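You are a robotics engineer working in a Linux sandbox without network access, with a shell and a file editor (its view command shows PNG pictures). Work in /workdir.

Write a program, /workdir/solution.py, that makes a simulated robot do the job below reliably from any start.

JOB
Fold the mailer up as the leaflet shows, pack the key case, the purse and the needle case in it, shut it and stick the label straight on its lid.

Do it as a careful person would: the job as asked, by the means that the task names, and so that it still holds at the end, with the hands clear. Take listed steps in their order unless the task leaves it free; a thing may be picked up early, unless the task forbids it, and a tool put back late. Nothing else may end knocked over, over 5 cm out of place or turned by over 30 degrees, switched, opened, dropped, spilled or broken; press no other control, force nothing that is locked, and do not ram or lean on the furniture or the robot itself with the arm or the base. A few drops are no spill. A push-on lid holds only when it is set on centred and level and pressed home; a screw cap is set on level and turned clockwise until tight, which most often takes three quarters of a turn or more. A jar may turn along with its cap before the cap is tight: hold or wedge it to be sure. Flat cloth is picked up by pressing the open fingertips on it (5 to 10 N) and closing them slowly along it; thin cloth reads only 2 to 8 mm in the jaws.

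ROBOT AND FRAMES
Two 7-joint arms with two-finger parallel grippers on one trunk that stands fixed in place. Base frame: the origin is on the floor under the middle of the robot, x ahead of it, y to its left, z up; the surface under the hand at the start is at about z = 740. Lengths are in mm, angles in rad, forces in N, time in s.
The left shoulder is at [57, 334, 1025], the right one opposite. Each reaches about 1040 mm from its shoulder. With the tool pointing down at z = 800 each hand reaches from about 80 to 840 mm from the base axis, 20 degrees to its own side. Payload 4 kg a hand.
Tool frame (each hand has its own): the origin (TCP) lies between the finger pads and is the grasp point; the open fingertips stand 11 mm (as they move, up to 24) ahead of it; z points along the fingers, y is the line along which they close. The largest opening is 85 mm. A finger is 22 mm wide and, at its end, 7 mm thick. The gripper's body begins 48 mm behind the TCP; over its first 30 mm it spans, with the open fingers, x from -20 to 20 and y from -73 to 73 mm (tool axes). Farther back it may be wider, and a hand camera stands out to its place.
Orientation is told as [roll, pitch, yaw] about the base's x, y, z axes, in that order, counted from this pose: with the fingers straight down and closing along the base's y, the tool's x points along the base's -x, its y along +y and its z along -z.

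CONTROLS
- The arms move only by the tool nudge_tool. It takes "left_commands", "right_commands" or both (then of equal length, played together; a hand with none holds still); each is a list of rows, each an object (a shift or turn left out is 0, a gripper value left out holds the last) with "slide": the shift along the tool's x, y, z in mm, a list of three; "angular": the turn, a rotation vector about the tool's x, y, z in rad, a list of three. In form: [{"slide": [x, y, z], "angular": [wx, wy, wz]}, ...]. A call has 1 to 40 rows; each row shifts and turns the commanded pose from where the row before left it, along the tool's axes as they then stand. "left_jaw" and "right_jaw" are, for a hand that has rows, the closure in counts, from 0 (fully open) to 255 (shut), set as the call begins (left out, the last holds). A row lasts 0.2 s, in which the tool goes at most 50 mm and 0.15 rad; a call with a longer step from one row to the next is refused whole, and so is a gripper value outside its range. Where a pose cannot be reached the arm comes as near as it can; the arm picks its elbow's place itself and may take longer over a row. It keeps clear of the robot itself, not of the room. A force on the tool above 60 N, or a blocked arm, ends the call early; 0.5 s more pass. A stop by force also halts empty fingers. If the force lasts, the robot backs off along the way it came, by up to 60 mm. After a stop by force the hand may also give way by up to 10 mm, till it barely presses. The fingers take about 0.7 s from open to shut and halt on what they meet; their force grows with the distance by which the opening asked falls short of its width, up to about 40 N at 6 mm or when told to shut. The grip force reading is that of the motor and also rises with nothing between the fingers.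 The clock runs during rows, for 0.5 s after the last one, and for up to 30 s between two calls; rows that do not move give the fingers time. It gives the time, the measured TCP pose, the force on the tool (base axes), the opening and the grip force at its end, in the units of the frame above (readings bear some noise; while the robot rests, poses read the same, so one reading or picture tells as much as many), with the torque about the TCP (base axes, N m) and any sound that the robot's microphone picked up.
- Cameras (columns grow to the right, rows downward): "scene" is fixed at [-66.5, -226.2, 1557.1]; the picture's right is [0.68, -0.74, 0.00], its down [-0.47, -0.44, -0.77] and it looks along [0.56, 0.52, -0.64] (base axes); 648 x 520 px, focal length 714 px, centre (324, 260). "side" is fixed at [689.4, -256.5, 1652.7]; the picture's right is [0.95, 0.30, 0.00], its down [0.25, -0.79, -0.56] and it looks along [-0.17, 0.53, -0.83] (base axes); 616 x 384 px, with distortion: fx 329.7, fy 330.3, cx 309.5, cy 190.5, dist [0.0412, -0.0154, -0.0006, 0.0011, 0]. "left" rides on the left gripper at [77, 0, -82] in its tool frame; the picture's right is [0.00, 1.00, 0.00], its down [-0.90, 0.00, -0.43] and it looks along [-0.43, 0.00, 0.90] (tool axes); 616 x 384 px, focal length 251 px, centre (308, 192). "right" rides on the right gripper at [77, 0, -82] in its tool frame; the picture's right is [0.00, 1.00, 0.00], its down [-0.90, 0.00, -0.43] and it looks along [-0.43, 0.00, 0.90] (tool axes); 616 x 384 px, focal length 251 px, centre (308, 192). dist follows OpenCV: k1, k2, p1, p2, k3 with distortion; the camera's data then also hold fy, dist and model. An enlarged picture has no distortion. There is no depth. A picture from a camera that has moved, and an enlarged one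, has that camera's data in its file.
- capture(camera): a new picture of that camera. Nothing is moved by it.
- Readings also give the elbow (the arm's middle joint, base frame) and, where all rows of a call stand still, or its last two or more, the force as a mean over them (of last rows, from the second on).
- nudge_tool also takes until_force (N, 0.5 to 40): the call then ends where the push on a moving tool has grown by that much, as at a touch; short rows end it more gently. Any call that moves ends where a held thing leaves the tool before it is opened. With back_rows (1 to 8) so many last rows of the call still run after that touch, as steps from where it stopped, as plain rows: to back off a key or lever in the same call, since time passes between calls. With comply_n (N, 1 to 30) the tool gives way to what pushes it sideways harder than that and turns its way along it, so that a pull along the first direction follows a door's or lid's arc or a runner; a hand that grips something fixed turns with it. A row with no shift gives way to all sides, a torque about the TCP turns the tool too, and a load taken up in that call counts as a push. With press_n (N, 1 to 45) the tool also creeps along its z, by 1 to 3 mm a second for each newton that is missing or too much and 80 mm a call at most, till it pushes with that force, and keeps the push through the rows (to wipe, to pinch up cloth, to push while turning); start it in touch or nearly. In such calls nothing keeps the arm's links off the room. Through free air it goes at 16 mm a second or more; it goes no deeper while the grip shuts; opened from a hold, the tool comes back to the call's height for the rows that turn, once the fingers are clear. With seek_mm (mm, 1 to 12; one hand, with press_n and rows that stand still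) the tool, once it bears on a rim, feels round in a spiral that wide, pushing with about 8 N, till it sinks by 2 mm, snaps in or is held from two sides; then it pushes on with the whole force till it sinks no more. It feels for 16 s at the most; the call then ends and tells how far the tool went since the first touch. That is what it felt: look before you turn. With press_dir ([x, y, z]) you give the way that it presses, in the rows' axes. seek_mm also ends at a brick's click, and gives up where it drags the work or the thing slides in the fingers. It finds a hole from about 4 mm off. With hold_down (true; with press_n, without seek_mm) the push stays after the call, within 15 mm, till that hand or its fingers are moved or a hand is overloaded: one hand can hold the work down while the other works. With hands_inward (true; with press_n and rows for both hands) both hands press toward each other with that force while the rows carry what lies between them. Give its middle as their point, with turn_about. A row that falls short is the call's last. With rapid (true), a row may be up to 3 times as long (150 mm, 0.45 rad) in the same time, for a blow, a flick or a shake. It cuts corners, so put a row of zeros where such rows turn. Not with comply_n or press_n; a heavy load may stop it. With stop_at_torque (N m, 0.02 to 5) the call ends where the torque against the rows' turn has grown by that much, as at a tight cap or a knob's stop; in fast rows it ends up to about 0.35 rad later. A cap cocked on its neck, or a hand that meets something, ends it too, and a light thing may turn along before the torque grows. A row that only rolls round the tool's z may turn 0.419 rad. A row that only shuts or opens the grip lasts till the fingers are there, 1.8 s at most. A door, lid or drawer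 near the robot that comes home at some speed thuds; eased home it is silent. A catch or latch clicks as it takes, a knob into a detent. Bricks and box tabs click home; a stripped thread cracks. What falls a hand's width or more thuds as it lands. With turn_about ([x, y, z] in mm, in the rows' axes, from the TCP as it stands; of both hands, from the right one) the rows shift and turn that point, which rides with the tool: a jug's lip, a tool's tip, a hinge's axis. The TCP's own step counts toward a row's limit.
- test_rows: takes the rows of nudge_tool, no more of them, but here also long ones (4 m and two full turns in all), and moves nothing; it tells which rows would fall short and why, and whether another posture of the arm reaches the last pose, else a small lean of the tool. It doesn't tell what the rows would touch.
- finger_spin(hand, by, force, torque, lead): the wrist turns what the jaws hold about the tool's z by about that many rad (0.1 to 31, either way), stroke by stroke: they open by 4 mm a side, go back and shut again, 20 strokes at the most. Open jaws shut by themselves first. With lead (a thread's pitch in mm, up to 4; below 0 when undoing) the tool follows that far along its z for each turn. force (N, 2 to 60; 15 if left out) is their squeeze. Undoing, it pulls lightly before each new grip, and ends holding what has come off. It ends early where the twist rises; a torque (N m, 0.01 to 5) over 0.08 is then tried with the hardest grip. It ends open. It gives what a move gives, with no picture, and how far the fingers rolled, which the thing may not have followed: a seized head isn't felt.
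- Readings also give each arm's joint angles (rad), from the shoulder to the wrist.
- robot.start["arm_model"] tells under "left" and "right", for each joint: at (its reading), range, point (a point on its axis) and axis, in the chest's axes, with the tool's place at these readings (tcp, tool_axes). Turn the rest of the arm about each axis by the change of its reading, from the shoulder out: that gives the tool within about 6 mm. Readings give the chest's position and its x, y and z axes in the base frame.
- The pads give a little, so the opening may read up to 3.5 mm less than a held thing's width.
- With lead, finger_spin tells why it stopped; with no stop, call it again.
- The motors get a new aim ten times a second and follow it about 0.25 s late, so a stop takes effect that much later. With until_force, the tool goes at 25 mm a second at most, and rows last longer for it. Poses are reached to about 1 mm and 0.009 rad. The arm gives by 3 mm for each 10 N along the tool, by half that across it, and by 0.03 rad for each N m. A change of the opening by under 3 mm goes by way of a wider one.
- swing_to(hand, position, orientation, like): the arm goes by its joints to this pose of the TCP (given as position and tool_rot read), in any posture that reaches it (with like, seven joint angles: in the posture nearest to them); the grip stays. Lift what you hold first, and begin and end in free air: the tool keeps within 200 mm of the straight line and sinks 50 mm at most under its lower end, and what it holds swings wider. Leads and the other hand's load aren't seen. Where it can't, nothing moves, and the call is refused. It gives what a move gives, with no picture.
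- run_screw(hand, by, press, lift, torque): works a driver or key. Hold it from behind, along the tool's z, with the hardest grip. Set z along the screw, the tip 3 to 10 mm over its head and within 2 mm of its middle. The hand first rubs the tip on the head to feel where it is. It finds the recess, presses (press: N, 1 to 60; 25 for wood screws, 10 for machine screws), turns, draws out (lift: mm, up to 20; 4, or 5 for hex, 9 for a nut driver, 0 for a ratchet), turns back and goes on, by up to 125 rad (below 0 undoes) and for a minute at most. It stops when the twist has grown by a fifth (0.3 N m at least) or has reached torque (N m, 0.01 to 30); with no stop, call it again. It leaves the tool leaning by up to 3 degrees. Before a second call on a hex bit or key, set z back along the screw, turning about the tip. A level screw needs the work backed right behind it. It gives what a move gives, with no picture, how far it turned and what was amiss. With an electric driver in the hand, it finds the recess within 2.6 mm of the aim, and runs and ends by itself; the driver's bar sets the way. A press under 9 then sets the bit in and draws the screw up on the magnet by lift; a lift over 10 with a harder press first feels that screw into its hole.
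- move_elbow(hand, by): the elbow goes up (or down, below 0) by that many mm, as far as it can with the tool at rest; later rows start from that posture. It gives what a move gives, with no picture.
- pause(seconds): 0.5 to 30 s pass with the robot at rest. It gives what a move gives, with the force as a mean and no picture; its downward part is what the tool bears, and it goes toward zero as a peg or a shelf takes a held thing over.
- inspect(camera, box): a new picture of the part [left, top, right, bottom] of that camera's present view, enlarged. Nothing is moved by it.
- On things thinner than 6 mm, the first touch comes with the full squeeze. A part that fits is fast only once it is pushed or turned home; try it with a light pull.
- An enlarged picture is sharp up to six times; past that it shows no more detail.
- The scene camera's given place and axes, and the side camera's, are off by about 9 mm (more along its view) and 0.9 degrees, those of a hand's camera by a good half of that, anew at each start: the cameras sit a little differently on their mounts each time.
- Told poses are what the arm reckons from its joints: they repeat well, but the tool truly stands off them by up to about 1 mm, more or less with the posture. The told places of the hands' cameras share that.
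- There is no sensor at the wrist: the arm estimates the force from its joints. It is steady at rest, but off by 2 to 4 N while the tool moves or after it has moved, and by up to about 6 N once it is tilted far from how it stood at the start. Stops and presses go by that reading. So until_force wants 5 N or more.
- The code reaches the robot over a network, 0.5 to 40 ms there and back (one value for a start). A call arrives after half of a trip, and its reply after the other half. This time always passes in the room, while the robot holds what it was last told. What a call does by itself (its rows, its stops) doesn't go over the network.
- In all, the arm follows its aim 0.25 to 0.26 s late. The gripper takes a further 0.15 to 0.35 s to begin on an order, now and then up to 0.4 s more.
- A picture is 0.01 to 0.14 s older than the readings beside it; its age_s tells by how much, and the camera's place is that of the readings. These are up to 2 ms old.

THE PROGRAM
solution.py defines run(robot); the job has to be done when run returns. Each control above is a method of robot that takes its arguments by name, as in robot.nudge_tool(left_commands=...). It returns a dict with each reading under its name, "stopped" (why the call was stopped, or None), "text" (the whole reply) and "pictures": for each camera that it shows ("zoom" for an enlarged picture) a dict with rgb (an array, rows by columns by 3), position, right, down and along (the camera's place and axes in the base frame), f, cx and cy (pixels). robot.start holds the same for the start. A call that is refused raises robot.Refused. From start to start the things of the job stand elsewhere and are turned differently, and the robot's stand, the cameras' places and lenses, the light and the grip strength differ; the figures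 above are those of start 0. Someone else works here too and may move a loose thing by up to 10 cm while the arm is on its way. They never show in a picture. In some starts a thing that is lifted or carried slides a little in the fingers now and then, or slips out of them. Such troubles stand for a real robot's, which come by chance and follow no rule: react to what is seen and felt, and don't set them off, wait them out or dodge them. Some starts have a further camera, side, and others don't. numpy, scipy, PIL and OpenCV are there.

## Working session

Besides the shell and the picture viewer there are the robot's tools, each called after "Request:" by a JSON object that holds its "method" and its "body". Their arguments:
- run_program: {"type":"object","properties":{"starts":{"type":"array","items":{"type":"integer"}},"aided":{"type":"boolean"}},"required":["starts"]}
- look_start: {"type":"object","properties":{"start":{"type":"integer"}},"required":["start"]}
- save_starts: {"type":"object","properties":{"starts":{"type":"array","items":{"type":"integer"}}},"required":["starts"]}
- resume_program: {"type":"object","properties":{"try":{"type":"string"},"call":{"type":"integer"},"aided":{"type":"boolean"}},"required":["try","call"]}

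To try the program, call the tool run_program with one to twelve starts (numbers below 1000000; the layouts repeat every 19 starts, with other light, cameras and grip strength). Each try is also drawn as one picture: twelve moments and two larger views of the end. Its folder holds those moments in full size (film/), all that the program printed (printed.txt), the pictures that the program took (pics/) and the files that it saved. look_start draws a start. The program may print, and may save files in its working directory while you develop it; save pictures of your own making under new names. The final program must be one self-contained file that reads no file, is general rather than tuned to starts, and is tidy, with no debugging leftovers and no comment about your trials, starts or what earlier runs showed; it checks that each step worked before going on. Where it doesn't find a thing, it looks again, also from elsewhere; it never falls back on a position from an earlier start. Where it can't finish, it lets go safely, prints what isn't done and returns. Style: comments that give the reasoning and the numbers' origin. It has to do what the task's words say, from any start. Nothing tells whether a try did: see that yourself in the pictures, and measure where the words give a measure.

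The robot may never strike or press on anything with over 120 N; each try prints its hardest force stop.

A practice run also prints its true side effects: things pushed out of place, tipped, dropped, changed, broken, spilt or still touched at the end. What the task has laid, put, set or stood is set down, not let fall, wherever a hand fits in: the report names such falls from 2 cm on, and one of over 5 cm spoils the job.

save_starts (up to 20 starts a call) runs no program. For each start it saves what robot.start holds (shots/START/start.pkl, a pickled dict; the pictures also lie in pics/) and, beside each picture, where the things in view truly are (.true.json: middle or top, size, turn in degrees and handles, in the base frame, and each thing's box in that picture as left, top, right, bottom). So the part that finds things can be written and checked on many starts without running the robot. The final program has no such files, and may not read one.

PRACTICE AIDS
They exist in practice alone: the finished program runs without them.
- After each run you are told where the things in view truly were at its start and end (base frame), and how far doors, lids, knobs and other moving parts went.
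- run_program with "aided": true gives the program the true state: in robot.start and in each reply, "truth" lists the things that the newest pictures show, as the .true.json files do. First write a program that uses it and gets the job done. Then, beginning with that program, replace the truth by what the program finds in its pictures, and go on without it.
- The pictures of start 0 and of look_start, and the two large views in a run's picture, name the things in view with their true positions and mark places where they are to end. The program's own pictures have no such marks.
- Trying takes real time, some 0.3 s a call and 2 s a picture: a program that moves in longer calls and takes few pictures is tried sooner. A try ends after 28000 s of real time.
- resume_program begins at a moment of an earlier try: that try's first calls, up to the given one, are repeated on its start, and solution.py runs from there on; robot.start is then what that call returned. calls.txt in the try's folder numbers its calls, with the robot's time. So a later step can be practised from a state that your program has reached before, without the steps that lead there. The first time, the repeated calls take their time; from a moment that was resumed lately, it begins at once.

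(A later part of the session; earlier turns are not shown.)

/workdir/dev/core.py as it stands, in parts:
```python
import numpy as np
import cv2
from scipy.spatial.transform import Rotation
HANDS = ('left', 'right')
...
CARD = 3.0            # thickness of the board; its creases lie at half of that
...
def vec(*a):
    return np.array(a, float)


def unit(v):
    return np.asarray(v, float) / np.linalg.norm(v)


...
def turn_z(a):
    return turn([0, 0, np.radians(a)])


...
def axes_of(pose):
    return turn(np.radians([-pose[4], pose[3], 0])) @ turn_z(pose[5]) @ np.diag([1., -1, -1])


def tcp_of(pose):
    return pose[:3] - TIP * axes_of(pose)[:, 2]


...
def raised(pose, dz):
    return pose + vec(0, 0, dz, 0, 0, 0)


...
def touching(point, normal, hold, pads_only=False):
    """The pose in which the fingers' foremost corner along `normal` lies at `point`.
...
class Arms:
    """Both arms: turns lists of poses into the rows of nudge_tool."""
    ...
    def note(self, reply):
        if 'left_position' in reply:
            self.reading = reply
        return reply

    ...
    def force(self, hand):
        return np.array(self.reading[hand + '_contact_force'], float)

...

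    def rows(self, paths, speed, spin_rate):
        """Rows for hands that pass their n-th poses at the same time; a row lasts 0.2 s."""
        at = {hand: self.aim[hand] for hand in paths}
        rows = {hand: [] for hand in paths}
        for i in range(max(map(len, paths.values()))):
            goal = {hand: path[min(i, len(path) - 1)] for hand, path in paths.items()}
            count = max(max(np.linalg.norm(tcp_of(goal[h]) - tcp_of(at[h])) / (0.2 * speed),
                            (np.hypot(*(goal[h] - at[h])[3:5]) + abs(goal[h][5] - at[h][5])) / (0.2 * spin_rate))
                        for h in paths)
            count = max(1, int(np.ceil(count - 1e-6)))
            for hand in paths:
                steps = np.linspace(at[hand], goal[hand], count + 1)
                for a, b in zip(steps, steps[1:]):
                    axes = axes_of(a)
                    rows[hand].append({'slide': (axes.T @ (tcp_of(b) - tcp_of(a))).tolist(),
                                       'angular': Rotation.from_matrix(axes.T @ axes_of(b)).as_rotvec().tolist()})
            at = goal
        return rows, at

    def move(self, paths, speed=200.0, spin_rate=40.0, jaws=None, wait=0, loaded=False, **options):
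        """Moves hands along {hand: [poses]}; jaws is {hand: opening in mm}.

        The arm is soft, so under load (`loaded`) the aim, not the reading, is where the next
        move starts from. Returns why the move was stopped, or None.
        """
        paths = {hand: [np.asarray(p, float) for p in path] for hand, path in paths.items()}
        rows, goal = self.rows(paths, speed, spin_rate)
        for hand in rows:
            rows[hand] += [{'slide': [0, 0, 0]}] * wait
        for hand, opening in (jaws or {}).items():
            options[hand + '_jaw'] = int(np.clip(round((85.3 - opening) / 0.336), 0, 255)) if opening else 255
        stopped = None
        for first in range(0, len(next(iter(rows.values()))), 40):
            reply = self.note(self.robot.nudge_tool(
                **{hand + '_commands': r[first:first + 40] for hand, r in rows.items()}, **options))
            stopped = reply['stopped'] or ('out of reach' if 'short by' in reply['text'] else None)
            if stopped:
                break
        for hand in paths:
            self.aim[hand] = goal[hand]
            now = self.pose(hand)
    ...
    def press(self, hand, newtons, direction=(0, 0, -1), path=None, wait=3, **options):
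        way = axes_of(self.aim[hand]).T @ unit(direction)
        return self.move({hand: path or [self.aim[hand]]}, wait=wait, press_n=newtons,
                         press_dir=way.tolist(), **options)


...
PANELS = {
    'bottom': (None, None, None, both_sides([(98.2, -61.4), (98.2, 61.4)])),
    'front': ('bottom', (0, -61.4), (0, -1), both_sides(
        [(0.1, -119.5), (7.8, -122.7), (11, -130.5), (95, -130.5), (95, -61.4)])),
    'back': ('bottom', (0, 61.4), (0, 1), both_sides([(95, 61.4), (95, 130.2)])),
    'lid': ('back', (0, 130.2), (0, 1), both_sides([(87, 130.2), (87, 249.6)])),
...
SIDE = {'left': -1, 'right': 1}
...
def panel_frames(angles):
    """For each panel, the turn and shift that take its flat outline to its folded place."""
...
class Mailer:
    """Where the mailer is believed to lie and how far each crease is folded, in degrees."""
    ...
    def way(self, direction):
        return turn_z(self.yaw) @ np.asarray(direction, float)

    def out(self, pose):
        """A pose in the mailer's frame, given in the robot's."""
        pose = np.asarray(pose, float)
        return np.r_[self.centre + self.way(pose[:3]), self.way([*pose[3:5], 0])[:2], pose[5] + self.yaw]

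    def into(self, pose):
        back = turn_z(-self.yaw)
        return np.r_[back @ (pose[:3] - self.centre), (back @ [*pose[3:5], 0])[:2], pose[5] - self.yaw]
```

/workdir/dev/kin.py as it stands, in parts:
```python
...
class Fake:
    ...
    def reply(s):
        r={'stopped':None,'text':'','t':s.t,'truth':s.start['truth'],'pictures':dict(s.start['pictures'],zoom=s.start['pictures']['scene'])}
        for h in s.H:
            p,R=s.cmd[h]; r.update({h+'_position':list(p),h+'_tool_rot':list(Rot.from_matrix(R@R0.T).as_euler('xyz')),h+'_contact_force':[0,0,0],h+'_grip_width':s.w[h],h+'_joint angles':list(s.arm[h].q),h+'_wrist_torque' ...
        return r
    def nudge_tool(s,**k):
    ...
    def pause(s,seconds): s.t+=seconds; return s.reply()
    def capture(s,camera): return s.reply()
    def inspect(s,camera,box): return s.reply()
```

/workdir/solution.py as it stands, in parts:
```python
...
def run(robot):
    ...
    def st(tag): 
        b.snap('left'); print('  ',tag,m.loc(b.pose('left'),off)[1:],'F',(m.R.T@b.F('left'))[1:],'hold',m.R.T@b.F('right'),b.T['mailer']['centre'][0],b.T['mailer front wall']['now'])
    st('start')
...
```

```bash
cd /workdir; cat > dev/steps.py <<'EOF'


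def crease_moment(angle):
    return min(angle, 12.6 + 0.3 * angle)


def crease_angle(moment, rest=0.0):
    return max(rest + moment, (moment - 12.6) / 0.3)


def rest_after(angle):
    return max(0.0, 0.7 * (angle - 18))


def on_panel(angles, name, u, v, face=-1):
    axes, shift = panel_frames(angles)[name]
    return axes @ vec(u, v, face * CARD / 2) + shift, axes[:, 2]


OTHER = {'left': 'right', 'right': 'left'}
FRONT = {'left': 258.0, 'right': 270.0}


class Job:
    def __init__(self, robot):
        self.arms = Arms(robot)
        self.eyes = Eyes(robot, self.arms)
        self.mailer = None
        self.holder = None

    def go(self, hand, path, opening=None, free=False, **options):
        jaws = None if opening is None else {hand: opening}
        (self.arms.move if free else self.arms.go)({hand: [self.mailer.out(p) for p in path]}, jaws=jaws, **options)
        self.follow_holder()

    def where(self, hand):
        return self.mailer.into(self.arms.pose(hand))

    def follow_holder(self):
        if self.holder:
            hand, was = self.holder
            now = self.arms.pose(hand)[:2]
            self.mailer.centre[:2] += now - was
            self.holder = hand, now

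    def hold(self, hand, pose, opening=0, newtons=32):
        pose = np.asarray(pose, float)
        self.go(hand, [raised(pose, 130), raised(pose, 5)], opening)
        self.arms.press(hand, newtons, hold_down=True)
        self.holder = hand, self.arms.pose(hand)[:2]

    def let_go(self):
        hand, _ = self.holder
        self.holder = None
        self.arms.aim[hand] = self.arms.pose(hand)
        here = self.where(hand)
        self.go(hand, [raised(here, 25)], speed=60, wait=1)
        self.go(hand, [raised(here, 130)])

    def drag(self, centre, yaw):
        m = self.mailer
        pose = vec(0, 0, -8, 0, 0, 90)
        self.go('left', [raised(pose, 130), raised(pose, 6)], 85)
        self.arms.press('left', 12)
        start = m.into(self.arms.aim['left'])
        self.arms.press('left', 12, path=[Mailer([*centre, 740], yaw).out(start)], speed=60, spin_rate=15)
        self.arms.go({'left': [raised(self.arms.aim['left'], 130)]})
        self.eyes.look(m, 'left', 'dragged')

    def front_wall(self):
        m, arms = self.mailer, self.arms
        hold = (0, 0, 90)
        self.hold('right', (0, 28, 7, 40, 0, 90))
        self.go('left', [(-25, -150, 130, *hold)], 0)
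        self.eyes.look(m, 'left', 'held')
        edge = lambda v, z: touching(vec(-25, v, z), (0, 1, 0), hold, True)
        self.go('left', [edge(-136, 15), edge(-136, 3), edge(-136, -1), edge(-131, -1)], speed=60, wait=1, loaded=True)
        inward = m.way((0, 1, 0))
        arms.press('left', 11, inward, wait=2)
        start = arms.aim['left']
        arms.press('left', 11, inward, [raised(start, z) for z in np.cumsum([1.2] * 10 + [2] * 16)], wait=0)
        self.follow_holder()
        print(self.where('left').round(1))
        self.go('left', [edge(-145, 30)], speed=60)
        self.eyes.look(m, 'left', 'lifted')

        def push(a):
            if a <= 90:
                p, _ = on_panel({'front': a}, 'front', -25, -130.5)
                return touching(vec(p[0], p[1] + 3, max(2, p[2] - 20 + a / 12)), (0, 1, 0), hold)
            return touching(*on_panel({'front': a}, 'front', -25, -61.4 - 57), hold)
        a0 = m.angles['front']
        self.go('left', [push(a0) - vec(0, 12, 0, 0, 0, 0)] + [push(a) for a in np.arange(a0, 137, 6)] + [push(139)], speed=50, loaded=True)
        self.eyes.look(m, 'left', 'over')
        self.go('left', [push(a) for a in (120, 100, 85, 70)] + [raised(push(70), 100)], speed=100)
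        self.eyes.look(m, 'left', 'front done')
        self.let_go()

    def back_wall(self):
        m, arms = self.mailer, self.arms
        self.hold('right', (200, 0, -8, 25, 0, 180), 85)
        u = 30
        self.go('left', [(u, 200, 150, 0, 0, 90), (u, 325, 100, 0, 0, 90)], 0)
        self.eyes.look(m, 'left', 'held')
        edge = lambda v, z: touching(vec(u, v, z), (0, -1, 0), (0, 0, 90), True)
        self.go('left', [edge(318, 15), edge(318, 3), edge(318, -1), edge(304, -1)], speed=60, wait=1, loaded=True)
        self.eyes.look(m, 'left', 'preload')
        self.go('left', [edge(304, 10)], speed=6, loaded=True)
        self.eyes.look(m, 'left', 'caught')
        rest = 0
        for a, s, lean, lead in [(5, 250, 0, 6), (10, 250, 0, 6), (15, 250, 0, 5), (20, 250, 0, 5), (26, 250, 0, 5), (33, 250, 3, 5), (40, 250, 8, 4),
                                 (47, 245, 12, 3), (53, 215, 15, 0), (60, 188, 16, 0), (70, 160, 15, 0), (85, 128, 15, 0), (100, 100, 15, 0), (112, 80, 12, 0), (125, 62, 8, 0), (139, 60, 5, 0)]:
            moment = crease_moment(a)
            lid = crease_angle(moment * max(0, s - 69) / s * 190 / 176, rest)
            rest = max(rest, rest_after(lid))
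            angles = {'back': a, 'lid': lid, 'flap': moment * max(0, s - 188) / s * 190 / 165}
            p, n = on_panel(angles, 'flap' if s > 188 else 'lid' if s > 69 else 'back', u, 61.4 + s)
            if a < 45:
                pose = touching(p - lead * unit(p - vec(u, 61.4, 0)), (0, -1, 0), (0, lean, 90), True)
                pose[2] = p[2] - 1 - lead * p[2] / 250 - a / 8
            else:
                pose = touching(p, n, (0, lean, 90))
            self.go('left', [pose], speed=40, loaded=True)
            self.eyes.look(m, 'left', f'want {a} {lid:.0f}')
        self.go('left', [(u, 60, 60, 0, 15, 90), (u, 100, 65, 0, 25, 90), (u, 125, 65, 0, 25, 90), (-220, 125, 100, -10, 15, 120)], speed=80)
        self.eyes.look(m, 'left', 'back done')
        self.let_go()

    def ear(self, side, end, top=142):
        m, s, e = self.mailer, SIDE[side], (-1 if end == 'front' else 1)
        name = f'{side} {end} ear'

        def push(b):
            f = np.clip((b - 30) / 70, 0, 1)
            hold = (s * (48 - 15 * f), -10 - 10 * f, FRONT[side]) if end == 'back' else (s * 48, 0, FRONT[side])
            return touching(*on_panel({end: m.angles[end], name: b}, name, s * (95 + 44), e * (61.4 + 28)), hold)
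        b0 = m.angles[name]
        first = push(b0 - 15)
        self.go(side, [first + vec(s * 70, 0, 30, 0, 0, 0), first], 0)
        for part in np.array_split(np.r_[np.arange(b0, top, 10), top], 3):
            self.go(side, [push(b) for b in part], speed=50, loaded=True)
            self.eyes.look(m, side, f'want {b:.0f}' if 0 else f'want {part[-1]:.0f}')
        self.go(side, [push(b) for b in (125, 105, 85, 65)] + [push(65) + vec(s * 70, 0, 50, 0, 0, 0)], speed=100)
        self.eyes.look(m, side, name)
EOF
cat > dev/aid.py <<'EOF'


from PIL import Image
import time
np.set_printoptions(precision=1, suppress=True, linewidth=170)
TRUE = {n: 'mailer ' + {'front': 'front wall', 'back': 'back wall', 'flap': 'tuck flap'}.get(n, n.replace('outer', 'outer wall').replace('inner', 'inner wall').replace('top', 'wall top').replace('wing', 'lid wing')) for n in PANELS}


class Eyes:
    def __init__(self, robot, arms):
        self.robot, self.arms, self.T, self.n, self.t0 = robot, arms, {}, 0, time.time()
        self.take(robot.start)
        self.shown = {}

    def take(self, r):
        t = r.get('truth') or []
        for x in (t['things'] if isinstance(t, dict) else t):
            self.T[x['name']] = x

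    def look(self, m, cam, tag='', more=()):
        for c in (cam, *more):
            r = self.robot.capture(camera=c); self.take(r)
        t = self.T['mailer']
        was = m.centre[:2].copy()
        m.centre[:2] = t['centre'][:2]; m.yaw = t['yaw']
        for n in m.angles:
            if TRUE[n] in self.T: m.angles[n] = self.T[TRUE[n]]['now']
        ch = {n: a for n, a in m.angles.items() if abs(a - self.shown.get(n, 0)) > 1.2}
        self.shown.update(ch)
        w = [h for h in HANDS if h == cam] or ['left']
        print('%-11s t%.0f c%s y%d%s' % (tag, self.arms.reading['t'], m.centre[:2].astype(int), m.yaw, ' tilt%d' % t['tilt'] if t['tilt'] else ''), 'p', m.into(self.arms.pose(w[0]))[:3].round().astype(int), 'F', (turn_z(-m.yaw) @ self.arms.force(w[0])).round().astype(int),
              ' '.join('%s=%.0f' % (''.join(w[0] for w in n.split()) if ' ' in n else n, a) for n, a in ch.items()), *[x for x in self.arms.reading['text'].split('\n') if 'click' in x or 'thud' in x or 'crack' in x])

    def zoom(self, cam, P, size, name):
        if not hasattr(self, cam) or cam in HANDS: setattr(self, cam, self.robot.capture(camera=cam)['pictures'][cam])
        c = getattr(self, cam); d = np.array(P) - c['position']; z = d @ c['along']
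        x, y = c['cx'] + c['f'] * (d @ c['right']) / z, c['cy'] + c['f'] * (d @ c['down']) / z
        w = c['f'] * size / z / 2; H, W = c['rgb'].shape[:2]; h = w * H / W
        r = self.robot.inspect(camera=cam, box=[int(v) for v in (max(0, x - w), max(0, y - h), min(W, x + w), min(H, y + h))]); self.take(r)
        Image.fromarray(r['pictures']['zoom']['rgb']).save(name + '.png')


def begin(robot):
    j = Job(robot); j.mailer = Mailer([0, 0, 740], 0); j.eyes.look(j.mailer, 'scene', 'begin', ('left', 'right'))
    return j
EOF
cat > dev/mk.sh <<'EOF'
#!/bin/bash
cd /workdir; cat dev/core.py dev/steps.py dev/aid.py - > solution.py
EOF
chmod +x dev/mk.sh; dev/mk.sh <<'EOF'
def run(robot):
    j=begin(robot)
    j.arms.go({'right':[j.mailer.out((330,0,220,10,0,180))]})
    j.drag((445,262),-90)
    j.go('left',[(-200,-100,150,0,0,90)])
    j.front_wall()
    j.back_wall()
EOF
sed -i "s/def capture(s,camera): return s.reply()/def capture(s,camera): return s.reply()/" dev/kin.py; python3 -c "import solution"
```

```text
(no output)
```

Request:
{"method": "run_program", "body": {"starts": [12], "aided": true}}

```text
start 12: the program crashed; ended at 14 s after 8 calls; force stops 0; side effects: none; picture: runs/016_start12/film.png
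truly, at the start (base frame, mm): mailer middle [516.0, 251.0, 741.0], turned -89.0 degrees; key case middle [454.0, 633.0, 748.0], turned 70.0 degrees; mailer inside top [520.0, 251.0, 743.0], turned -89.0 degrees; purse middle [682.0, 603.0, 749.0], turned 159.0 degrees; needle case middle [645.0, 478.0, 748.0], turned 106.0 degrees; label middle [651.0, 0.0, 815.0], turned -75.0 degrees; mailer right front ear middle [425.0, 126.0, 741.0], turned to -0.0 degrees (shut 90.0, open 0.0); mailer left inner wall middle [511.0, 459.0, 741.0], turned to 0.0 degrees (shut 90.0, open 0.0); mailer right wall top middle [521.0, 80.0, 741.0], turned to 0.0 degrees (shut 90.0, open 0.0); mailer right inner wall middle [521.0, 43.0, 741.0], turned to 0.0 degrees (shut 90.0, open 0.0); mailer right outer wall middle [520.0, 118.0, 741.0], turned to 0.0 degrees (shut 90.0, open 0.0); mailer left wall top middle [512.0, 421.0, 741.0], turned to 0.0 degrees (shut 90.0, open 0.0); mailer front wall middle [421.0, 248.0, 741.0], turned to 0.0 degrees (shut 90.0, open 0.0); mailer left outer wall middle [513.0, 384.0, 741.0], turned to 0.0 degrees (shut 90.0, open 0.0); mailer left front ear middle [419.0, 371.0, 741.0], turned to -0.0 degrees (shut 90.0, open 0.0); mailer left back ear middle [608.0, 375.0, 741.0], turned to 0.0 degrees (shut 90.0, open 0.0)
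truly, at the end (base frame, mm): mailer middle [465.0, 257.0, 741.0], turned -90.0 degrees; key case middle [454.0, 633.0, 748.0], turned 70.0 degrees; mailer inside top [469.0, 257.0, 743.0], turned -90.0 degrees; purse middle [682.0, 603.0, 749.0], turned 159.0 degrees; needle case middle [645.0, 478.0, 748.0], turned 106.0 degrees; label middle [651.0, 0.0, 815.0], turned -75.0 degrees; mailer front wall middle [369.0, 256.0, 742.0], turned to 0.3 degrees (shut 90.0, open 0.0); mailer back wall middle [561.0, 257.0, 742.0], turned to 0.0 degrees (shut 90.0, open 0.0); mailer left outer wall middle [464.0, 390.0, 742.0], turned to 0.1 degrees (shut 90.0, open 0.0); mailer right outer wall middle [465.0, 124.0, 742.0], turned to 0.0 degrees (shut 90.0, open 0.0); mailer left front ear middle [370.0, 379.0, 742.0], turned to 0.0 degrees (shut 90.0, open 0.0); mailer right front ear middle [370.0, 134.0, 742.0], turned to 0.4 degrees (shut 90.0, open 0.0); mailer left back ear middle [559.0, 379.0, 742.0], turned to 0.0 degrees (shut 90.0, open 0.0); mailer left wall top middle [464.0, 427.0, 742.0], turned to -0.0 degrees (shut 90.0, open 0.0); mailer right back ear middle [559.0, 134.0, 742.0], turned to 0.4 degrees (shut 90.0, open 0.0); mailer right wall top middle [465.0, 86.0, 742.0], turned to -0.0 degrees (shut 90.0, open 0.0)
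truly, parts that move: mailer right front ear turns from 90 (shut) to 0 (open) degrees: -0 at the start, -0 to 0.4 on the way, 0.4 at the end; mailer left inner wall turns from 90 (shut) to 0 (open) degrees: 0 at the start, 0 to 0 on the way, 0 at the end; mailer right wall top turns from 90 (shut) to 0 (open) degrees: 0 at the start, 0 to 0 on the way, -0 at the end; mailer right inner wall turns from 90 (shut) to 0 (open) degrees: 0 at the start, 0 to 0 on the way, 0 at the end; mailer right outer wall turns from 90 (shut) to 0 (open) degrees: 0 at the start, 0 to 0 on the way, 0 at the end; mailer left wall top turns from 90 (shut) to 0 (open) degrees: 0 at the start, 0 to 0 on the way, -0 at the end; mailer front wall turns from 90 (shut) to 0 (open) degrees: 0 at the start, 0 to 0.3 on the way, 0.3 at the end; mailer left outer wall turns from 90 (shut) to 0 (open) degrees: 0 at the start, 0 to 0.1 on the way, 0.1 at the end
begin       t0 c[516 251] y-89 p [-331  -32  241] F [0 0 0] 
Traceback (most recent call last):
  File "solution.py", line 426, in run
    j.drag((445,262),-90)
    ~~~~~~^^^^^^^^^^^^^^^
  File "solution.py", line 300, in drag
    self.arms.go({'left': [raised(self.arms.aim['left'], 130)]})
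    ~~~~~~~~~~~~^^^^^^^^^^^^^^^^^^^^^^^^^^^^^^^^^^^^^^^^^^^^^^^^
  File "solution.py", line 163, in go
    raise Failed('a move was stopped: ' + stopped[:90])
<run_path>.Failed: a move was stopped: stopped in row 3 (left hand): the held thing left the tool; the commanded pose is now the
```

```bash
cd /workdir; cat runs/016_start12/calls.txt; python3 - <<'EOF'
import re
s=open('dev/core.py').read()
a=s.index('    def rows(self'); b=s.index('    def go(self')
s=s[:a]+'''    def rows(self, paths, speed, spin_rate):
        """Rows for hands that pass their n-th poses together, and the pose that each row heads for."""
        at = {hand: self.aim[hand] for hand in paths}
        rows, legs = {hand: [] for hand in paths}, []
        for leg in range(max(map(len, paths.values()))):
            goal = {hand: path[min(leg, len(path) - 1)] for hand, path in paths.items()}
            seconds = max(max(np.linalg.norm(tcp_of(goal[h]) - tcp_of(at[h])) / speed,
                              (np.hypot(*(goal[h] - at[h])[3:5]) + abs(goal[h][5] - at[h][5])) / spin_rate)
                          for h in paths)
            count = max(1, int(np.ceil(seconds / 0.2 - 1e-6)))     # a row lasts 0.2 s
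            for hand in paths:
                steps = np.linspace(at[hand], goal[hand], count + 1)
                for a, b in zip(steps, steps[1:]):
                    axes = axes_of(a)
                    rows[hand].append({'slide': (axes.T @ (tcp_of(b) - tcp_of(a))).tolist(),
                                       'angular': Rotation.from_matrix(axes.T @ axes_of(b)).as_rotvec().tolist()})
            at, legs = goal, legs + [leg] * count
        return rows, legs

    def move(self, paths, speed=200.0, spin_rate=40.0, jaws=None, wait=0, loaded=False, **options):
        """Moves hands along {hand: [poses]}; jaws is {hand: opening in mm}.

        The arm is soft, so under load (`loaded`) the aim, not the reading, is where the next
        move starts from. Returns why the move was stopped, or None.
        """
        paths = {hand: [np.asarray(p, float) for p in path] for hand, path in paths.items()}
        for hand, opening in (jaws or {}).items():
            options[hand + '_jaw'] = int(np.clip(round((85.3 - opening) / 0.336), 0, 255)) if opening else 255
        while True:
            rows, legs = self.rows(paths, speed, spin_rate)
            for hand in rows:
                rows[hand] += [{'slide': [0, 0, 0]}] * wait
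            for first in range(0, len(legs) + wait, 40):
                reply = self.note(self.robot.nudge_tool(
                    **{hand + '_commands': r[first:first + 40] for hand, r in rows.items()}, **options))
                stopped = reply['stopped'] or ('out of reach' if 'short by' in reply['text'] else None)
                if stopped:
                    print('   STOP', stopped[:110])
                    break
            for hand, path in paths.items():
                self.aim[hand] = path[-1]
                now = self.pose(hand)
                adrift = np.linalg.norm(now[:3] - path[-1][:3]) > 1.5 or np.abs(now[3:] - path[-1][3:]).max() > 0.8
                if stopped or 'press_n' in options or (adrift and not loaded):
                    self.aim[hand] = now
            if not (stopped and 'left the tool' in stopped):
                return stopped
            # Card that merely lay against both fingers counts as held; carry on from that row.
            row = re.search(r'row (\\d+)', stopped)
            leg = legs[min(first + int(row[1]) - 1, len(legs) - 1)] if row else legs[-1]
            paths = {hand: path[min(leg, len(path) - 1):] for hand, path in paths.items()}

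'''+s[b:]
s=s.replace('import numpy as np\nimport cv2','import re\n\nimport cv2\nimport numpy as np')
open('dev/core.py','w').write(s)
s=open('dev/steps.py').read()
s=s.replace("""        self.arms.press('left', 12, path=[Mailer([*centre, 740], yaw).out(start)], speed=60, spin_rate=15)
""","""        print(self.arms.reading['text'])
        self.arms.press('left', 12, path=[Mailer([*centre, 740], yaw).out(start)], speed=60, spin_rate=15)
        print(self.arms.reading['text'])
""")
open('dev/steps.py','w').write(s)
EOF
dev/mk.sh <<'EOF'
def run(robot):
    j=begin(robot)
    j.arms.go({'right':[j.mailer.out((330,0,220,10,0,180))]})
    j.drag((445,262),-90)
    j.drag((445,262),-90)
    j.go('left',[(-200,-100,150,0,0,90)])
    j.front_wall()
    j.back_wall()
EOF
```

```text
1 0.1 s capture
2 0.1 s capture
3 0.2 s capture
4 3.3 s nudge_tool
5 9.4 s nudge_tool
6 10.7 s nudge_tool
7 13.1 s nudge_tool
8 14.0 s nudge_tool
```

Request:
{"method": "run_program", "body": {"starts": [12], "aided": true}}

```text
start 12: the program crashed; ended at 62 s after 34 calls; force stops 0; side effects: or box right inner is still touched; picture: runs/017_start12/film.png
truly, at the start (base frame, mm): mailer middle [516.0, 251.0, 741.0], turned -89.0 degrees; key case middle [454.0, 633.0, 748.0], turned 70.0 degrees; mailer inside top [520.0, 251.0, 743.0], turned -89.0 degrees; purse middle [682.0, 603.0, 749.0], turned 159.0 degrees; needle case middle [645.0, 478.0, 748.0], turned 106.0 degrees; label middle [651.0, 0.0, 815.0], turned -75.0 degrees; mailer right front ear middle [425.0, 126.0, 741.0], turned to -0.0 degrees (shut 90.0, open 0.0); mailer left inner wall middle [511.0, 459.0, 741.0], turned to 0.0 degrees (shut 90.0, open 0.0); mailer right wall top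 middle [521.0, 80.0, 741.0], turned to 0.0 degrees (shut 90.0, open 0.0); mailer right inner wall middle [521.0, 43.0, 741.0], turned to 0.0 degrees (shut 90.0, open 0.0); mailer right outer wall middle [520.0, 118.0, 741.0], turned to 0.0 degrees (shut 90.0, open 0.0); mailer left wall top middle [512.0, 421.0, 741.0], turned to 0.0 degrees (shut 90.0, open 0.0); mailer front wall middle [421.0, 248.0, 741.0], turned to 0.0 degrees (shut 90.0, open 0.0); mailer left outer wall middle [513.0, 384.0, 741.0], turned to 0.0 degrees (shut 90.0, open 0.0); mailer left front ear middle [419.0, 371.0, 741.0], turned to -0.0 degrees (shut 90.0, open 0.0); mailer left back ear middle [608.0, 375.0, 741.0], turned to 0.0 degrees (shut 90.0, open 0.0)
truly, at the end (base frame, mm): mailer middle [455.0, 260.0, 742.0], turned -91.0 degrees; key case middle [454.0, 633.0, 748.0], turned 70.0 degrees; mailer inside top [459.0, 260.0, 743.0], turned -91.0 degrees; purse middle [682.0, 603.0, 749.0], turned 159.0 degrees; needle case middle [645.0, 478.0, 748.0], turned 106.0 degrees; label middle [651.0, 0.0, 815.0], turned -75.0 degrees; mailer right inner wall middle [452.0, 52.0, 741.0], turned to 0.3 degrees (shut 90.0, open 0.0); mailer right wall top middle [452.0, 90.0, 741.0], turned to -0.2 degrees (shut 90.0, open 0.0); mailer right outer wall middle [453.0, 127.0, 742.0], turned to -0.1 degrees (shut 90.0, open 0.0); mailer right front ear middle [379.0, 139.0, 772.0], turned to -0.9 degrees (shut 90.0, open 0.0); mailer right back ear middle [548.0, 136.0, 742.0], turned to 0.2 degrees (shut 90.0, open 0.0); mailer tuck flap middle [736.0, 256.0, 742.0], turned to 0.0 degrees (shut 90.0, open 0.0); mailer lid middle [646.0, 258.0, 742.0], turned to -0.0 degrees (shut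 90.0, open 0.0); mailer right lid wing middle [644.0, 145.0, 742.0], turned to 0.3 degrees (shut 90.0, open 0.0); mailer front wall middle [381.0, 262.0, 773.0], turned to 68.4 degrees (shut 90.0, open 0.0); mailer left lid wing middle [648.0, 370.0, 742.0], turned to 0.2 degrees (shut 90.0, open 0.0)
truly, parts that move: mailer right front ear turns from 90 (shut) to 0 (open) degrees: -0 at the start, -4.1 to -0 on the way, -0.9 at the end; mailer left inner wall turns from 90 (shut) to 0 (open) degrees: 0 at the start, 0 to 0 on the way, -0 at the end; mailer right wall top turns from 90 (shut) to 0 (open) degrees: 0 at the start, -0.2 to 0 on the way, -0.2 at the end; mailer right inner wall turns from 90 (shut) to 0 (open) degrees: 0 at the start, -0.1 to 0.3 on the way, 0.3 at the end; mailer right outer wall turns from 90 (shut) to 0 (open) degrees: 0 at the start, -0.1 to 0.5 on the way, -0.1 at the end; mailer left wall top turns from 90 (shut) to 0 (open) degrees: 0 at the start, -0.1 to 0 on the way, -0.1 at the end; mailer front wall turns from 90 (shut) to 0 (open) degrees: 0 at the start, 0 to 137.1 on the way, 68.4 at the end; mailer left outer wall turns from 90 (shut) to 0 (open) degrees: 0 at the start, 0 to 0.3 on the way, 0.1 at the end
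s: [0.586, 0.515, 0.319, 1.405, -0.347, 1.211, 1.396]
right_elbow: [237.1, -218.9, 1390.0]
left joints allow a turn about the tool's z of: [4.363, -4.014]
chest position: [-0.2, -0.0, 1024.7]
chest axes: [[1.0, 0.0, 0.0002], [0.0, 1.0, 0.0001], [-0.0002, -0.0001, 1.0]]
t: 19.6
left_position: [448.0, 261.1, 753.3]
left_tool_rot: [0.007, 0.008, -3.138]
left_contact_force: [3.8, -2.8, 11.5]
left_mean force: [4.19, -2.39, 10.81]
left_wrist_torque: [0.38, 0.12, -0.13]
left_grip_width: 86.0
left_grasp_force: 1.7
left_joint angles: [0.04, 0.696, -0.18, 2.044, 0.278, 0.414, -0.435]
left_elbow: [329.0, 324.9, 1347.9]
right_position: [522.1, -83.1, 984.0]
right_tool_rot: [-0.002, 0.176, -1.552]
right_contact_force: [1.0, 1.2, -0.1]
right_mean force: [1.01, 1.21, -0.08]
right_wrist_torque: [-0.31, 0.29, 0.22]
right_grip_width: 85.3
right_grasp_force: 0.1
right_joint angles: [0.586, 0.515, 0.319, 1.405, -0.347, 1.211, 1.396]
right_elbow: [237.1, -218.9, 1390.0]
left joints allow a turn about the tool's z of: [4.363, -4.014]
chest position: [-0.1, -0.0, 1024.7]
chest axes: [[1.0, 0.0, 0.0001], [0.0, 1.0, 0.0001], [-0.0001, -0.0001, 1.0]]
dragged     t21 c[451 258] y-90 p [ -4  -6 114] F [0 2 1] 
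held        t31 c[453 260] y-90 p [ -23 -151  130] F [1 2 1] 
[ -25.2 -126.7   41.9    0.4    0.7   90.1]
lifted      t42 c[458 262] y-91 p [ -21 -152   31] F [-2  2  0] front=14
over        t48 c[458 262] y-91 p [-25 -32  40] F [-1 -4  5] front=137 lfe=-4 rfe=-4
front done  t51 c[458 262] y-91 p [-24 -94 151] F [1 0 1] front=68 lfe=-1 rfe=-1
   STOP out of reach
Traceback (most recent call last):
  File "solution.py", line 440, in run
    j.back_wall()
    ~~~~~~~~~~~^^
  File "solution.py", line 346, in back_wall
    self.go('left', [(u, 200, 150, 0, 0, 90), (u, 325, 100, 0, 0, 90)], 0)
    ~~~~~~~^^^^^^^^^^^^^^^^^^^^^^^^^^^^^^^^^^^^^^^^^^^^^^^^^^^^^^^^^^^^^^^
  File "solution.py", line 274, in go
    (self.arms.move if free else self.arms.go)({hand: [self.mailer.out(p) for p in path]}, jaws=jaws, **options)
    ~~~~~~~~~~~~~~~~~~~~~~~~~~~~~~~~~~~~~~~~~~^^^^^^^^^^^^^^^^^^^^^^^^^^^^^^^^^^^^^^^^^^^^^^^^^^^^^^^^^^^^^^^^^^
  File "solution.py", line 171, in go
    raise Failed('a move was stopped: ' + stopped[:90])
<run_path>.Failed: a move was stopped: out of reach
```

```bash
cd /workdir; grep -n -E "STOP|left_position|dragged" runs/017_start12/printed.txt | cut -c1-150; tail -12 runs/017_start12/calls.txt; dev/mk.sh <<'EOF'
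def run(robot):
    j=begin(robot); m=j.mailer; hold=(0,0,90)
    def push(a):
        if a <= 90:
            p, _ = on_panel({'front': a}, 'front', -25, -130.5)
            return touching(vec(p[0], p[1] + 3, max(2, p[2] - 20 + a / 12)), (0, 1, 0), hold)
        return touching(*on_panel({'front': a}, 'front', -25, -61.4 - 57), hold)
    j.go('left',[raised(push(50),60),push(50)])
    for dwell in (0,0,0,3,10,30):
        j.go('left',[push(a) for a in (70,80,90,100,110,120,130,138)],speed=80,loaded=True)
        if dwell: j.arms.note(robot.pause(seconds=dwell))
        j.eyes.look(m,'left','over %d'%dwell); print(m.angles['front'])
        j.go('left',[push(a) for a in (120,100,85,70,50)],speed=100)
        j.eyes.look(m,'left','free'); print(m.angles['front'])
    robot.pause(seconds=30); j.eyes.look(m,'left','30 s'); print(m.angles['front'])
    for v in (-80,-95,-110):
        j.go('left',[raised(j.where('left'),70),(-25,-30,120,*hold),(-25,-30,35,*hold)])
        j.go('left',[(-25,v+12,35 if v>-100 else 40,*hold)],speed=40,loaded=True); j.eyes.look(m,'left','rev')
        j.go('left',[(-25,-30,35,*hold)]); j.eyes.look(m,'left','free')
EOF
```

```text
3:left_position: [516.0, 251.2, 753.5]
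25:left_position: [448.8, 261.3, 750.8]
46:   STOP stopped in row 3 (left hand): the held thing left the tool; the commanded pose is now the measured one
47:dragged     t15 c[464 256] y-90 p [ -6 -16 116] F [ 0  2 -1] 
49:left_position: [463.6, 256.6, 753.6]
71:left_position: [448.0, 261.1, 753.3]
92:dragged     t21 c[451 258] y-90 p [ -4  -6 114] F [0 2 1] 
98:   STOP out of reach
23 41.3 s nudge_tool
24 42.4 s nudge_tool
25 42.5 s capture
26 48.2 s nudge_tool
27 48.3 s capture
28 50.6 s nudge_tool
29 50.6 s capture
30 52.0 s nudge_tool
31 53.3 s nudge_tool
32 57.5 s nudge_tool
33 58.8 s nudge_tool
34 62.3 s nudge_tool
```

Request:
{"method": "resume_program", "body": {"try": "017_start12", "call": 29, "aided": true}}

```text
start 12: the program ran to its end; ended at 168 s after 48 calls; force stops 0; side effects: or box is still touched; picture: runs/018_start12/film.png
truly, at the start (base frame, mm): mailer middle [516.0, 251.0, 741.0], turned -89.0 degrees; key case middle [454.0, 633.0, 748.0], turned 70.0 degrees; mailer inside top [520.0, 251.0, 743.0], turned -89.0 degrees; purse middle [682.0, 603.0, 749.0], turned 159.0 degrees; needle case middle [645.0, 478.0, 748.0], turned 106.0 degrees; label middle [651.0, 0.0, 815.0], turned -75.0 degrees; mailer right front ear middle [425.0, 126.0, 741.0], turned to -0.0 degrees (shut 90.0, open 0.0); mailer left inner wall middle [511.0, 459.0, 741.0], turned to 0.0 degrees (shut 90.0, open 0.0); mailer right wall top middle [521.0, 80.0, 741.0], turned to 0.0 degrees (shut 90.0, open 0.0); mailer right inner wall middle [521.0, 43.0, 741.0], turned to 0.0 degrees (shut 90.0, open 0.0); mailer right outer wall middle [520.0, 118.0, 741.0], turned to 0.0 degrees (shut 90.0, open 0.0); mailer left wall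 top middle [512.0, 421.0, 741.0], turned to 0.0 degrees (shut 90.0, open 0.0); mailer front wall middle [421.0, 248.0, 741.0], turned to 0.0 degrees (shut 90.0, open 0.0); mailer left outer wall middle [513.0, 384.0, 741.0], turned to 0.0 degrees (shut 90.0, open 0.0); mailer left front ear middle [419.0, 371.0, 741.0], turned to -0.0 degrees (shut 90.0, open 0.0); mailer left back ear middle [608.0, 375.0, 741.0], turned to 0.0 degrees (shut 90.0, open 0.0)
truly, at the end (base frame, mm): mailer middle [459.0, 263.0, 741.0], turned -91.0 degrees; key case middle [454.0, 633.0, 748.0], turned 70.0 degrees; mailer inside top [463.0, 263.0, 743.0], turned -91.0 degrees; purse middle [682.0, 603.0, 749.0], turned 159.0 degrees; needle case middle [645.0, 478.0, 748.0], turned 106.0 degrees; label middle [651.0, 0.0, 815.0], turned -75.0 degrees; mailer front wall middle [382.0, 264.0, 772.0], turned to 63.5 degrees (shut 90.0, open 0.0); mailer back wall middle [555.0, 262.0, 741.0], turned to 0.0 degrees (shut 90.0, open 0.0); mailer left front ear middle [384.0, 387.0, 771.0], turned to -0.8 degrees (shut 90.0, open 0.0); mailer right outer wall middle [456.0, 130.0, 742.0], turned to 0.1 degrees (shut 90.0, open 0.0); mailer left outer wall middle [461.0, 396.0, 742.0], turned to 0.1 degrees (shut 90.0, open 0.0); mailer right back ear middle [551.0, 139.0, 742.0], turned to 0.2 degrees (shut 90.0, open 0.0); mailer right front ear middle [380.0, 142.0, 771.0], turned to -0.8 degrees (shut 90.0, open 0.0); mailer left back ear middle [555.0, 384.0, 742.0], turned to 0.2 degrees (shut 90.0, open 0.0); mailer left wall top middle [461.0, 434.0, 742.0], turned to -0.1 degrees (shut 90.0, open 0.0); mailer right wall top middle [456.0, 92.0, 742.0], turned to -0.0 degrees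 (shut 90.0, open 0.0)
truly, parts that move: mailer right front ear turns from 90 (shut) to 0 (open) degrees: -0 at the start, -4.7 to -0 on the way, -0.8 at the end; mailer left inner wall turns from 90 (shut) to 0 (open) degrees: 0 at the start, 0 to 0 on the way, -0 at the end; mailer right wall top turns from 90 (shut) to 0 (open) degrees: 0 at the start, 0 to 0 on the way, -0 at the end; mailer right inner wall turns from 90 (shut) to 0 (open) degrees: 0 at the start, 0 to 0 on the way, 0 at the end; mailer right outer wall turns from 90 (shut) to 0 (open) degrees: 0 at the start, 0 to 0.5 on the way, 0.1 at the end; mailer left wall top turns from 90 (shut) to 0 (open) degrees: 0 at the start, -0.1 to 0 on the way, -0.1 at the end; mailer front wall turns from 90 (shut) to 0 (open) degrees: 0 at the start, 0 to 137.1 on the way, 63.5 at the end; mailer left outer wall turns from 90 (shut) to 0 (open) degrees: 0 at the start, 0 to 0.3 on the way, 0.1 at the end
begin       t51 c[458 262] y-91 p [-24 -94 151] F [0 0 1] front=68
over 0      t54 c[458 262] y-91 p [-26 -32  42] F [-2 -2  4] front=136 lfe=-3 rfe=-3
136.3
free        t56 c[458 262] y-91 p [ -26 -115   38] F [ 0 -1 -1] front=71 lfe=-1 rfe=-1
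71.4
over 0      t59 c[458 262] y-91 p [-26 -31  42] F [ 1 -3  6] front=136 lfe=-3 rfe=-3
136.5
free        t60 c[458 262] y-91 p [ -25 -115   38] F [1 1 1] front=74 lfe=-1 rfe=-1
73.5
over 0      t63 c[458 263] y-91 p [-24 -31  41] F [-2 -4  3] front=137 lfe=-4 rfe=-4
136.8
free        t65 c[458 263] y-91 p [ -25 -115   38] F [1 1 1] front=75 lfe=-1 rfe=-1
75.1
over 3      t70 c[458 263] y-91 p [-25 -31  41] F [-1 -3  4] front=137 lfe=-4 rfe=-4
136.9
free        t72 c[458 263] y-91 p [ -26 -114   38] F [-1  2  1] front=80 lfe=-1 rfe=-1
79.7
over 10     t85 c[459 263] y-91 p [-26 -32  42] F [0 0 3] front=137 lfe=-4 rfe=-4
136.9
free        t87 c[459 263] y-91 p [ -25 -113   38] F [ 0  1 -1] front=81 lfe=-1 rfe=-1
81.2
over 30     t120 c[459 263] y-91 p [-25 -32  41] F [ 1 -3  3] front=137 lfe=-5 rfe=-5
137.1
free        t122 c[459 263] y-91 p [ -25 -116   37] F [0 2 0] front=81 lfe=-1 rfe=-1
81.4
30 s        t122 c[459 263] y-91 p [ -25 -116   37] F [0 2 0] 
81.4
rev         t157 c[459 263] y-91 p [-25 -69  36] F [1 3 0] front=60
free        t158 c[459 263] y-91 p [-25 -31  36] F [0 0 1] front=65
rev         t161 c[459 263] y-91 p [-26 -84  36] F [0 1 2] front=44
free        t162 c[459 263] y-91 p [-25 -31  35] F [0 0 0] front=65
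rev         t166 c[459 263] y-91 p [-25 -97  40] F [1 2 2] front=38
free        t168 c[459 263] y-91 p [-25 -29  35] F [2 1 2] front=64
```

```bash
cd /workdir
python3 - <<'EOF'
s=open('dev/steps.py').read()
s=s.replace("[(u, 200, 150, 0, 0, 90), (u, 325, 100, 0, 0, 90)]","[(u, 0, 150, 0, 0, 90), (u, 200, 100, 0, 0, 90), (u, 330, 30, 0, -5, 90)]").replace("edge = lambda v, z: touching(vec(u, v, z), (0, -1, 0), (0, 0, 90), True)","edge = lambda v, z: touching(vec(u, v, z), (0, -1, 0), (0, -5, 90), True)")
s=s.replace("[(5, 250, 0, 6), (10, 250, 0, 6), (15, 250, 0, 5), (20, 250, 0, 5)","[(5, 250, -5, 6), (10, 250, -5, 6), (15, 250, -5, 5), (20, 250, -3, 5)").replace("(139, 60, 5, 0)]","(135, 60, 5, 0), (148, 60, 5, 0)]")
s=s.replace("""        self.go('left', [(u, 60, 60, 0, 15, 90)""","""        arms.note(arms.robot.pause(seconds=8))
        self.go('left', [(u, 60, 60, 0, 15, 90)""")
s=s.replace("        print(self.arms.reading['text'])\n","")
open('dev/steps.py','w').write(s)
EOF
dev/mk.sh <<'EOF'
def run(robot):
    j=begin(robot); m=j.mailer; hold=(0,0,90)
    j.holder='right',j.arms.pose('right')[:2]
    def push(a):
        if a <= 90:
            p, _ = on_panel({'front': a}, 'front', -25, -130.5)
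            return touching(vec(p[0], p[1] + 3, max(2, p[2] - 20 + a / 12)), (0, 1, 0), hold)
        return touching(*on_panel({'front': a}, 'front', -25, -61.4 - 57), hold)
    j.go('left',[raised(j.where('left'),70),raised(push(50),60),push(50)])
    for top,dwell in ((85,0),(100,0),(144,8),(150,8)):
        j.go('left',[push(a) for a in list(range(70,top,10))+[top]],speed=80,loaded=True)
        if dwell: j.arms.note(robot.pause(seconds=dwell))
        j.eyes.look(m,'left','over %d'%top)
        j.go('left',[push(a) for a in (120,100,85,70,50) if a<top],speed=100)
        j.eyes.look(m,'left','free')
    j.go('left',[raised(push(50),100)])
    j.let_go()
    j.back_wall()
EOF
```

```text
(no output)
```

Request:
{"method": "resume_program", "body": {"try": "018_start12", "call": 77, "aided": true}}

```text
start 12: the program ran to its end; ended at 263 s after 73 calls; force stops 0; side effects: none; picture: runs/019_start12/film.png
truly, at the start (base frame, mm): mailer middle [516.0, 251.0, 741.0], turned -89.0 degrees; key case middle [454.0, 633.0, 748.0], turned 70.0 degrees; mailer inside top [520.0, 251.0, 743.0], turned -89.0 degrees; purse middle [682.0, 603.0, 749.0], turned 159.0 degrees; needle case middle [645.0, 478.0, 748.0], turned 106.0 degrees; label middle [651.0, 0.0, 815.0], turned -75.0 degrees; mailer right front ear middle [425.0, 126.0, 741.0], turned to -0.0 degrees (shut 90.0, open 0.0); mailer left inner wall middle [511.0, 459.0, 741.0], turned to 0.0 degrees (shut 90.0, open 0.0); mailer right wall top middle [521.0, 80.0, 741.0], turned to 0.0 degrees (shut 90.0, open 0.0); mailer right inner wall middle [521.0, 43.0, 741.0], turned to 0.0 degrees (shut 90.0, open 0.0); mailer right outer wall middle [520.0, 118.0, 741.0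], turned to 0.0 degrees (shut 90.0, open 0.0); mailer left wall top middle [512.0, 421.0, 741.0], turned to 0.0 degrees (shut 90.0, open 0.0); mailer front wall middle [421.0, 248.0, 741.0], turned to 0.0 degrees (shut 90.0, open 0.0); mailer left outer wall middle [513.0, 384.0, 741.0], turned to 0.0 degrees (shut 90.0, open 0.0); mailer left front ear middle [419.0, 371.0, 741.0], turned to -0.0 degrees (shut 90.0, open 0.0); mailer left back ear middle [608.0, 375.0, 741.0], turned to 0.0 degrees (shut 90.0, open 0.0)
truly, at the end (base frame, mm): mailer middle [451.0, 261.0, 742.0], turned -90.0 degrees; key case middle [454.0, 633.0, 748.0], turned 70.0 degrees; mailer inside top [455.0, 261.0, 744.0], turned -90.0 degrees; purse middle [682.0, 603.0, 749.0], turned 159.0 degrees; needle case middle [645.0, 478.0, 748.0], turned 106.0 degrees; label middle [651.0, 0.0, 815.0], turned -75.0 degrees; mailer right inner wall middle [451.0, 53.0, 742.0], turned to 0.5 degrees (shut 90.0, open 0.0); mailer right wall top middle [451.0, 90.0, 742.0], turned to 0.2 degrees (shut 90.0, open 0.0); mailer right front ear middle [382.0, 139.0, 775.0], turned to -12.6 degrees (shut 90.0, open 0.0); mailer left back ear middle [545.0, 384.0, 742.0], turned to 0.2 degrees (shut 90.0, open 0.0); mailer right outer wall middle [451.0, 128.0, 742.0], turned to -0.7 degrees (shut 90.0, open 0.0); mailer left lid wing middle [641.0, 374.0, 747.0], turned to 0.1 degrees (shut 90.0, open 0.0); mailer left inner wall middle [450.0, 469.0, 742.0], turned to -0.0 degrees (shut 90.0, open 0.0); mailer left wall top middle [450.0, 432.0, 742.0], turned to -0.1 degrees (shut 90.0, open 0.0); mailer right back ear middle [546.0, 139.0, 742.0], turned to 0.1 degrees (shut 90.0, open 0.0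); mailer left outer wall middle [450.0, 394.0, 742.0], turned to -0.3 degrees (shut 90.0, open 0.0)
truly, parts that move: mailer right front ear turns from 90 (shut) to 0 (open) degrees: -0 at the start, -27.9 to -0 on the way, -12.6 at the end; mailer left inner wall turns from 90 (shut) to 0 (open) degrees: 0 at the start, 0 to 0 on the way, -0 at the end; mailer right wall top turns from 90 (shut) to 0 (open) degrees: 0 at the start, -0.6 to 0.3 on the way, 0.2 at the end; mailer right inner wall turns from 90 (shut) to 0 (open) degrees: 0 at the start, 0 to 0.9 on the way, 0.5 at the end; mailer right outer wall turns from 90 (shut) to 0 (open) degrees: 0 at the start, -1.1 to 0.1 on the way, -0.7 at the end; mailer left wall top turns from 90 (shut) to 0 (open) degrees: 0 at the start, -0.1 to 0 on the way, -0.1 at the end; mailer front wall turns from 90 (shut) to 0 (open) degrees: 0 at the start, 0 to 147 on the way, 87.4 at the end; mailer left outer wall turns from 90 (shut) to 0 (open) degrees: 0 at the start, -0.3 to 0.1 on the way, -0.3 at the end
begin       t168 c[459 263] y-91 p [-25 -29  35] F [2 2 2] front=64
over 85     t171 c[459 263] y-91 p [-25 -77  57] F [0 1 0] front=88
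free        t172 c[459 263] y-91 p [ -24 -115   37] F [-1  1  2] front=80
over 100    t174 c[459 263] y-91 p [-25 -65  58] F [ 0  0 -2] front=100
free        t175 c[459 263] y-91 p [ -24 -116   37] F [ 1 -1  1] front=80
over 144    t186 c[459 263] y-91 p [-25 -29  37] F [ 0 -4  6] front=142 lfe=-14 rfe=-14
free        t188 c[459 263] y-91 p [ -25 -115   38] F [-1  3  1] front=84 lfe=-1 rfe=-1
over 150    t200 c[459 263] y-91 p [-25 -26  33] F [ 0 -4  8] front=147 lfe=-28 rfe=-28
free        t202 c[459 263] y-91 p [ -24 -115   37] F [ 0  1 -1] front=88 lfe=-13 rfe=-13
held        t214 c[455 261] y-91 p [ 27 334  31] F [ 1  2 -1] 
preload     t216 c[452 261] y-90 p [ 30 324   5] F [-2 14  1] 
caught      t219 c[450 261] y-90 p [ 26 323  15] F [-1 10  2] lid=3 flap=1
want 5 4    t220 c[449 261] y-90 p [ 26 321  38] F [-1 11 -1] lid=6 flap=3
want 10 8   t222 c[449 261] y-90 p [ 26 313  71] F [-2  8  2] lid=12 flap=6
want 15 12  t223 c[449 261] y-90 p [ 26 299 103] F [-2  8  2] lid=19 flap=8
want 20 15  t225 c[449 261] y-90 p [ 27 282 128] F [1 4 2] lid=28
want 26 16  t227 c[449 261] y-90 p [ 30 262 150] F [1 1 1] lid=6 flap=0
want 33 18  t228 c[449 261] y-90 p [ 31 238 174] F [0 2 0] 
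want 40 22  t230 c[450 261] y-90 p [ 30 201 199] F [-2  2 -1] 
want 47 27  t232 c[450 261] y-90 p [ 30 161 220] F [ 1  0 -1] 
want 53 28  t234 c[450 261] y-90 p [ 30 137 198] F [ 2  1 -2] 
want 60 28  t235 c[450 261] y-90 p [ 30 113 177] F [2 4 0] 
want 70 27  t237 c[450 261] y-90 p [ 30  85 154] F [2 0 0] 
want 85 26  t239 c[450 261] y-90 p [ 30  59 123] F [0 1 0] 
want 100 21 t240 c[450 261] y-90 p [29 46 93] F [ 0 -1  0] 
want 112 14 t242 c[450 261] y-90 p [30 42 73] F [0 2 0] 
want 125 7  t243 c[450 261] y-90 p [30 38 52] F [-1  0  1] 
want 135 7  t244 c[450 261] y-90 p [30 32 44] F [-1  1  0] 
want 148 7  t245 c[450 261] y-90 p [31 23 33] F [0 2 1] 
back done   t259 c[451 261] y-90 p [-220  123  100] F [-1  2  1] 
   STOP stopped in row 4 (right hand): the held thing left the tool; the commanded pose is now the measured one
```

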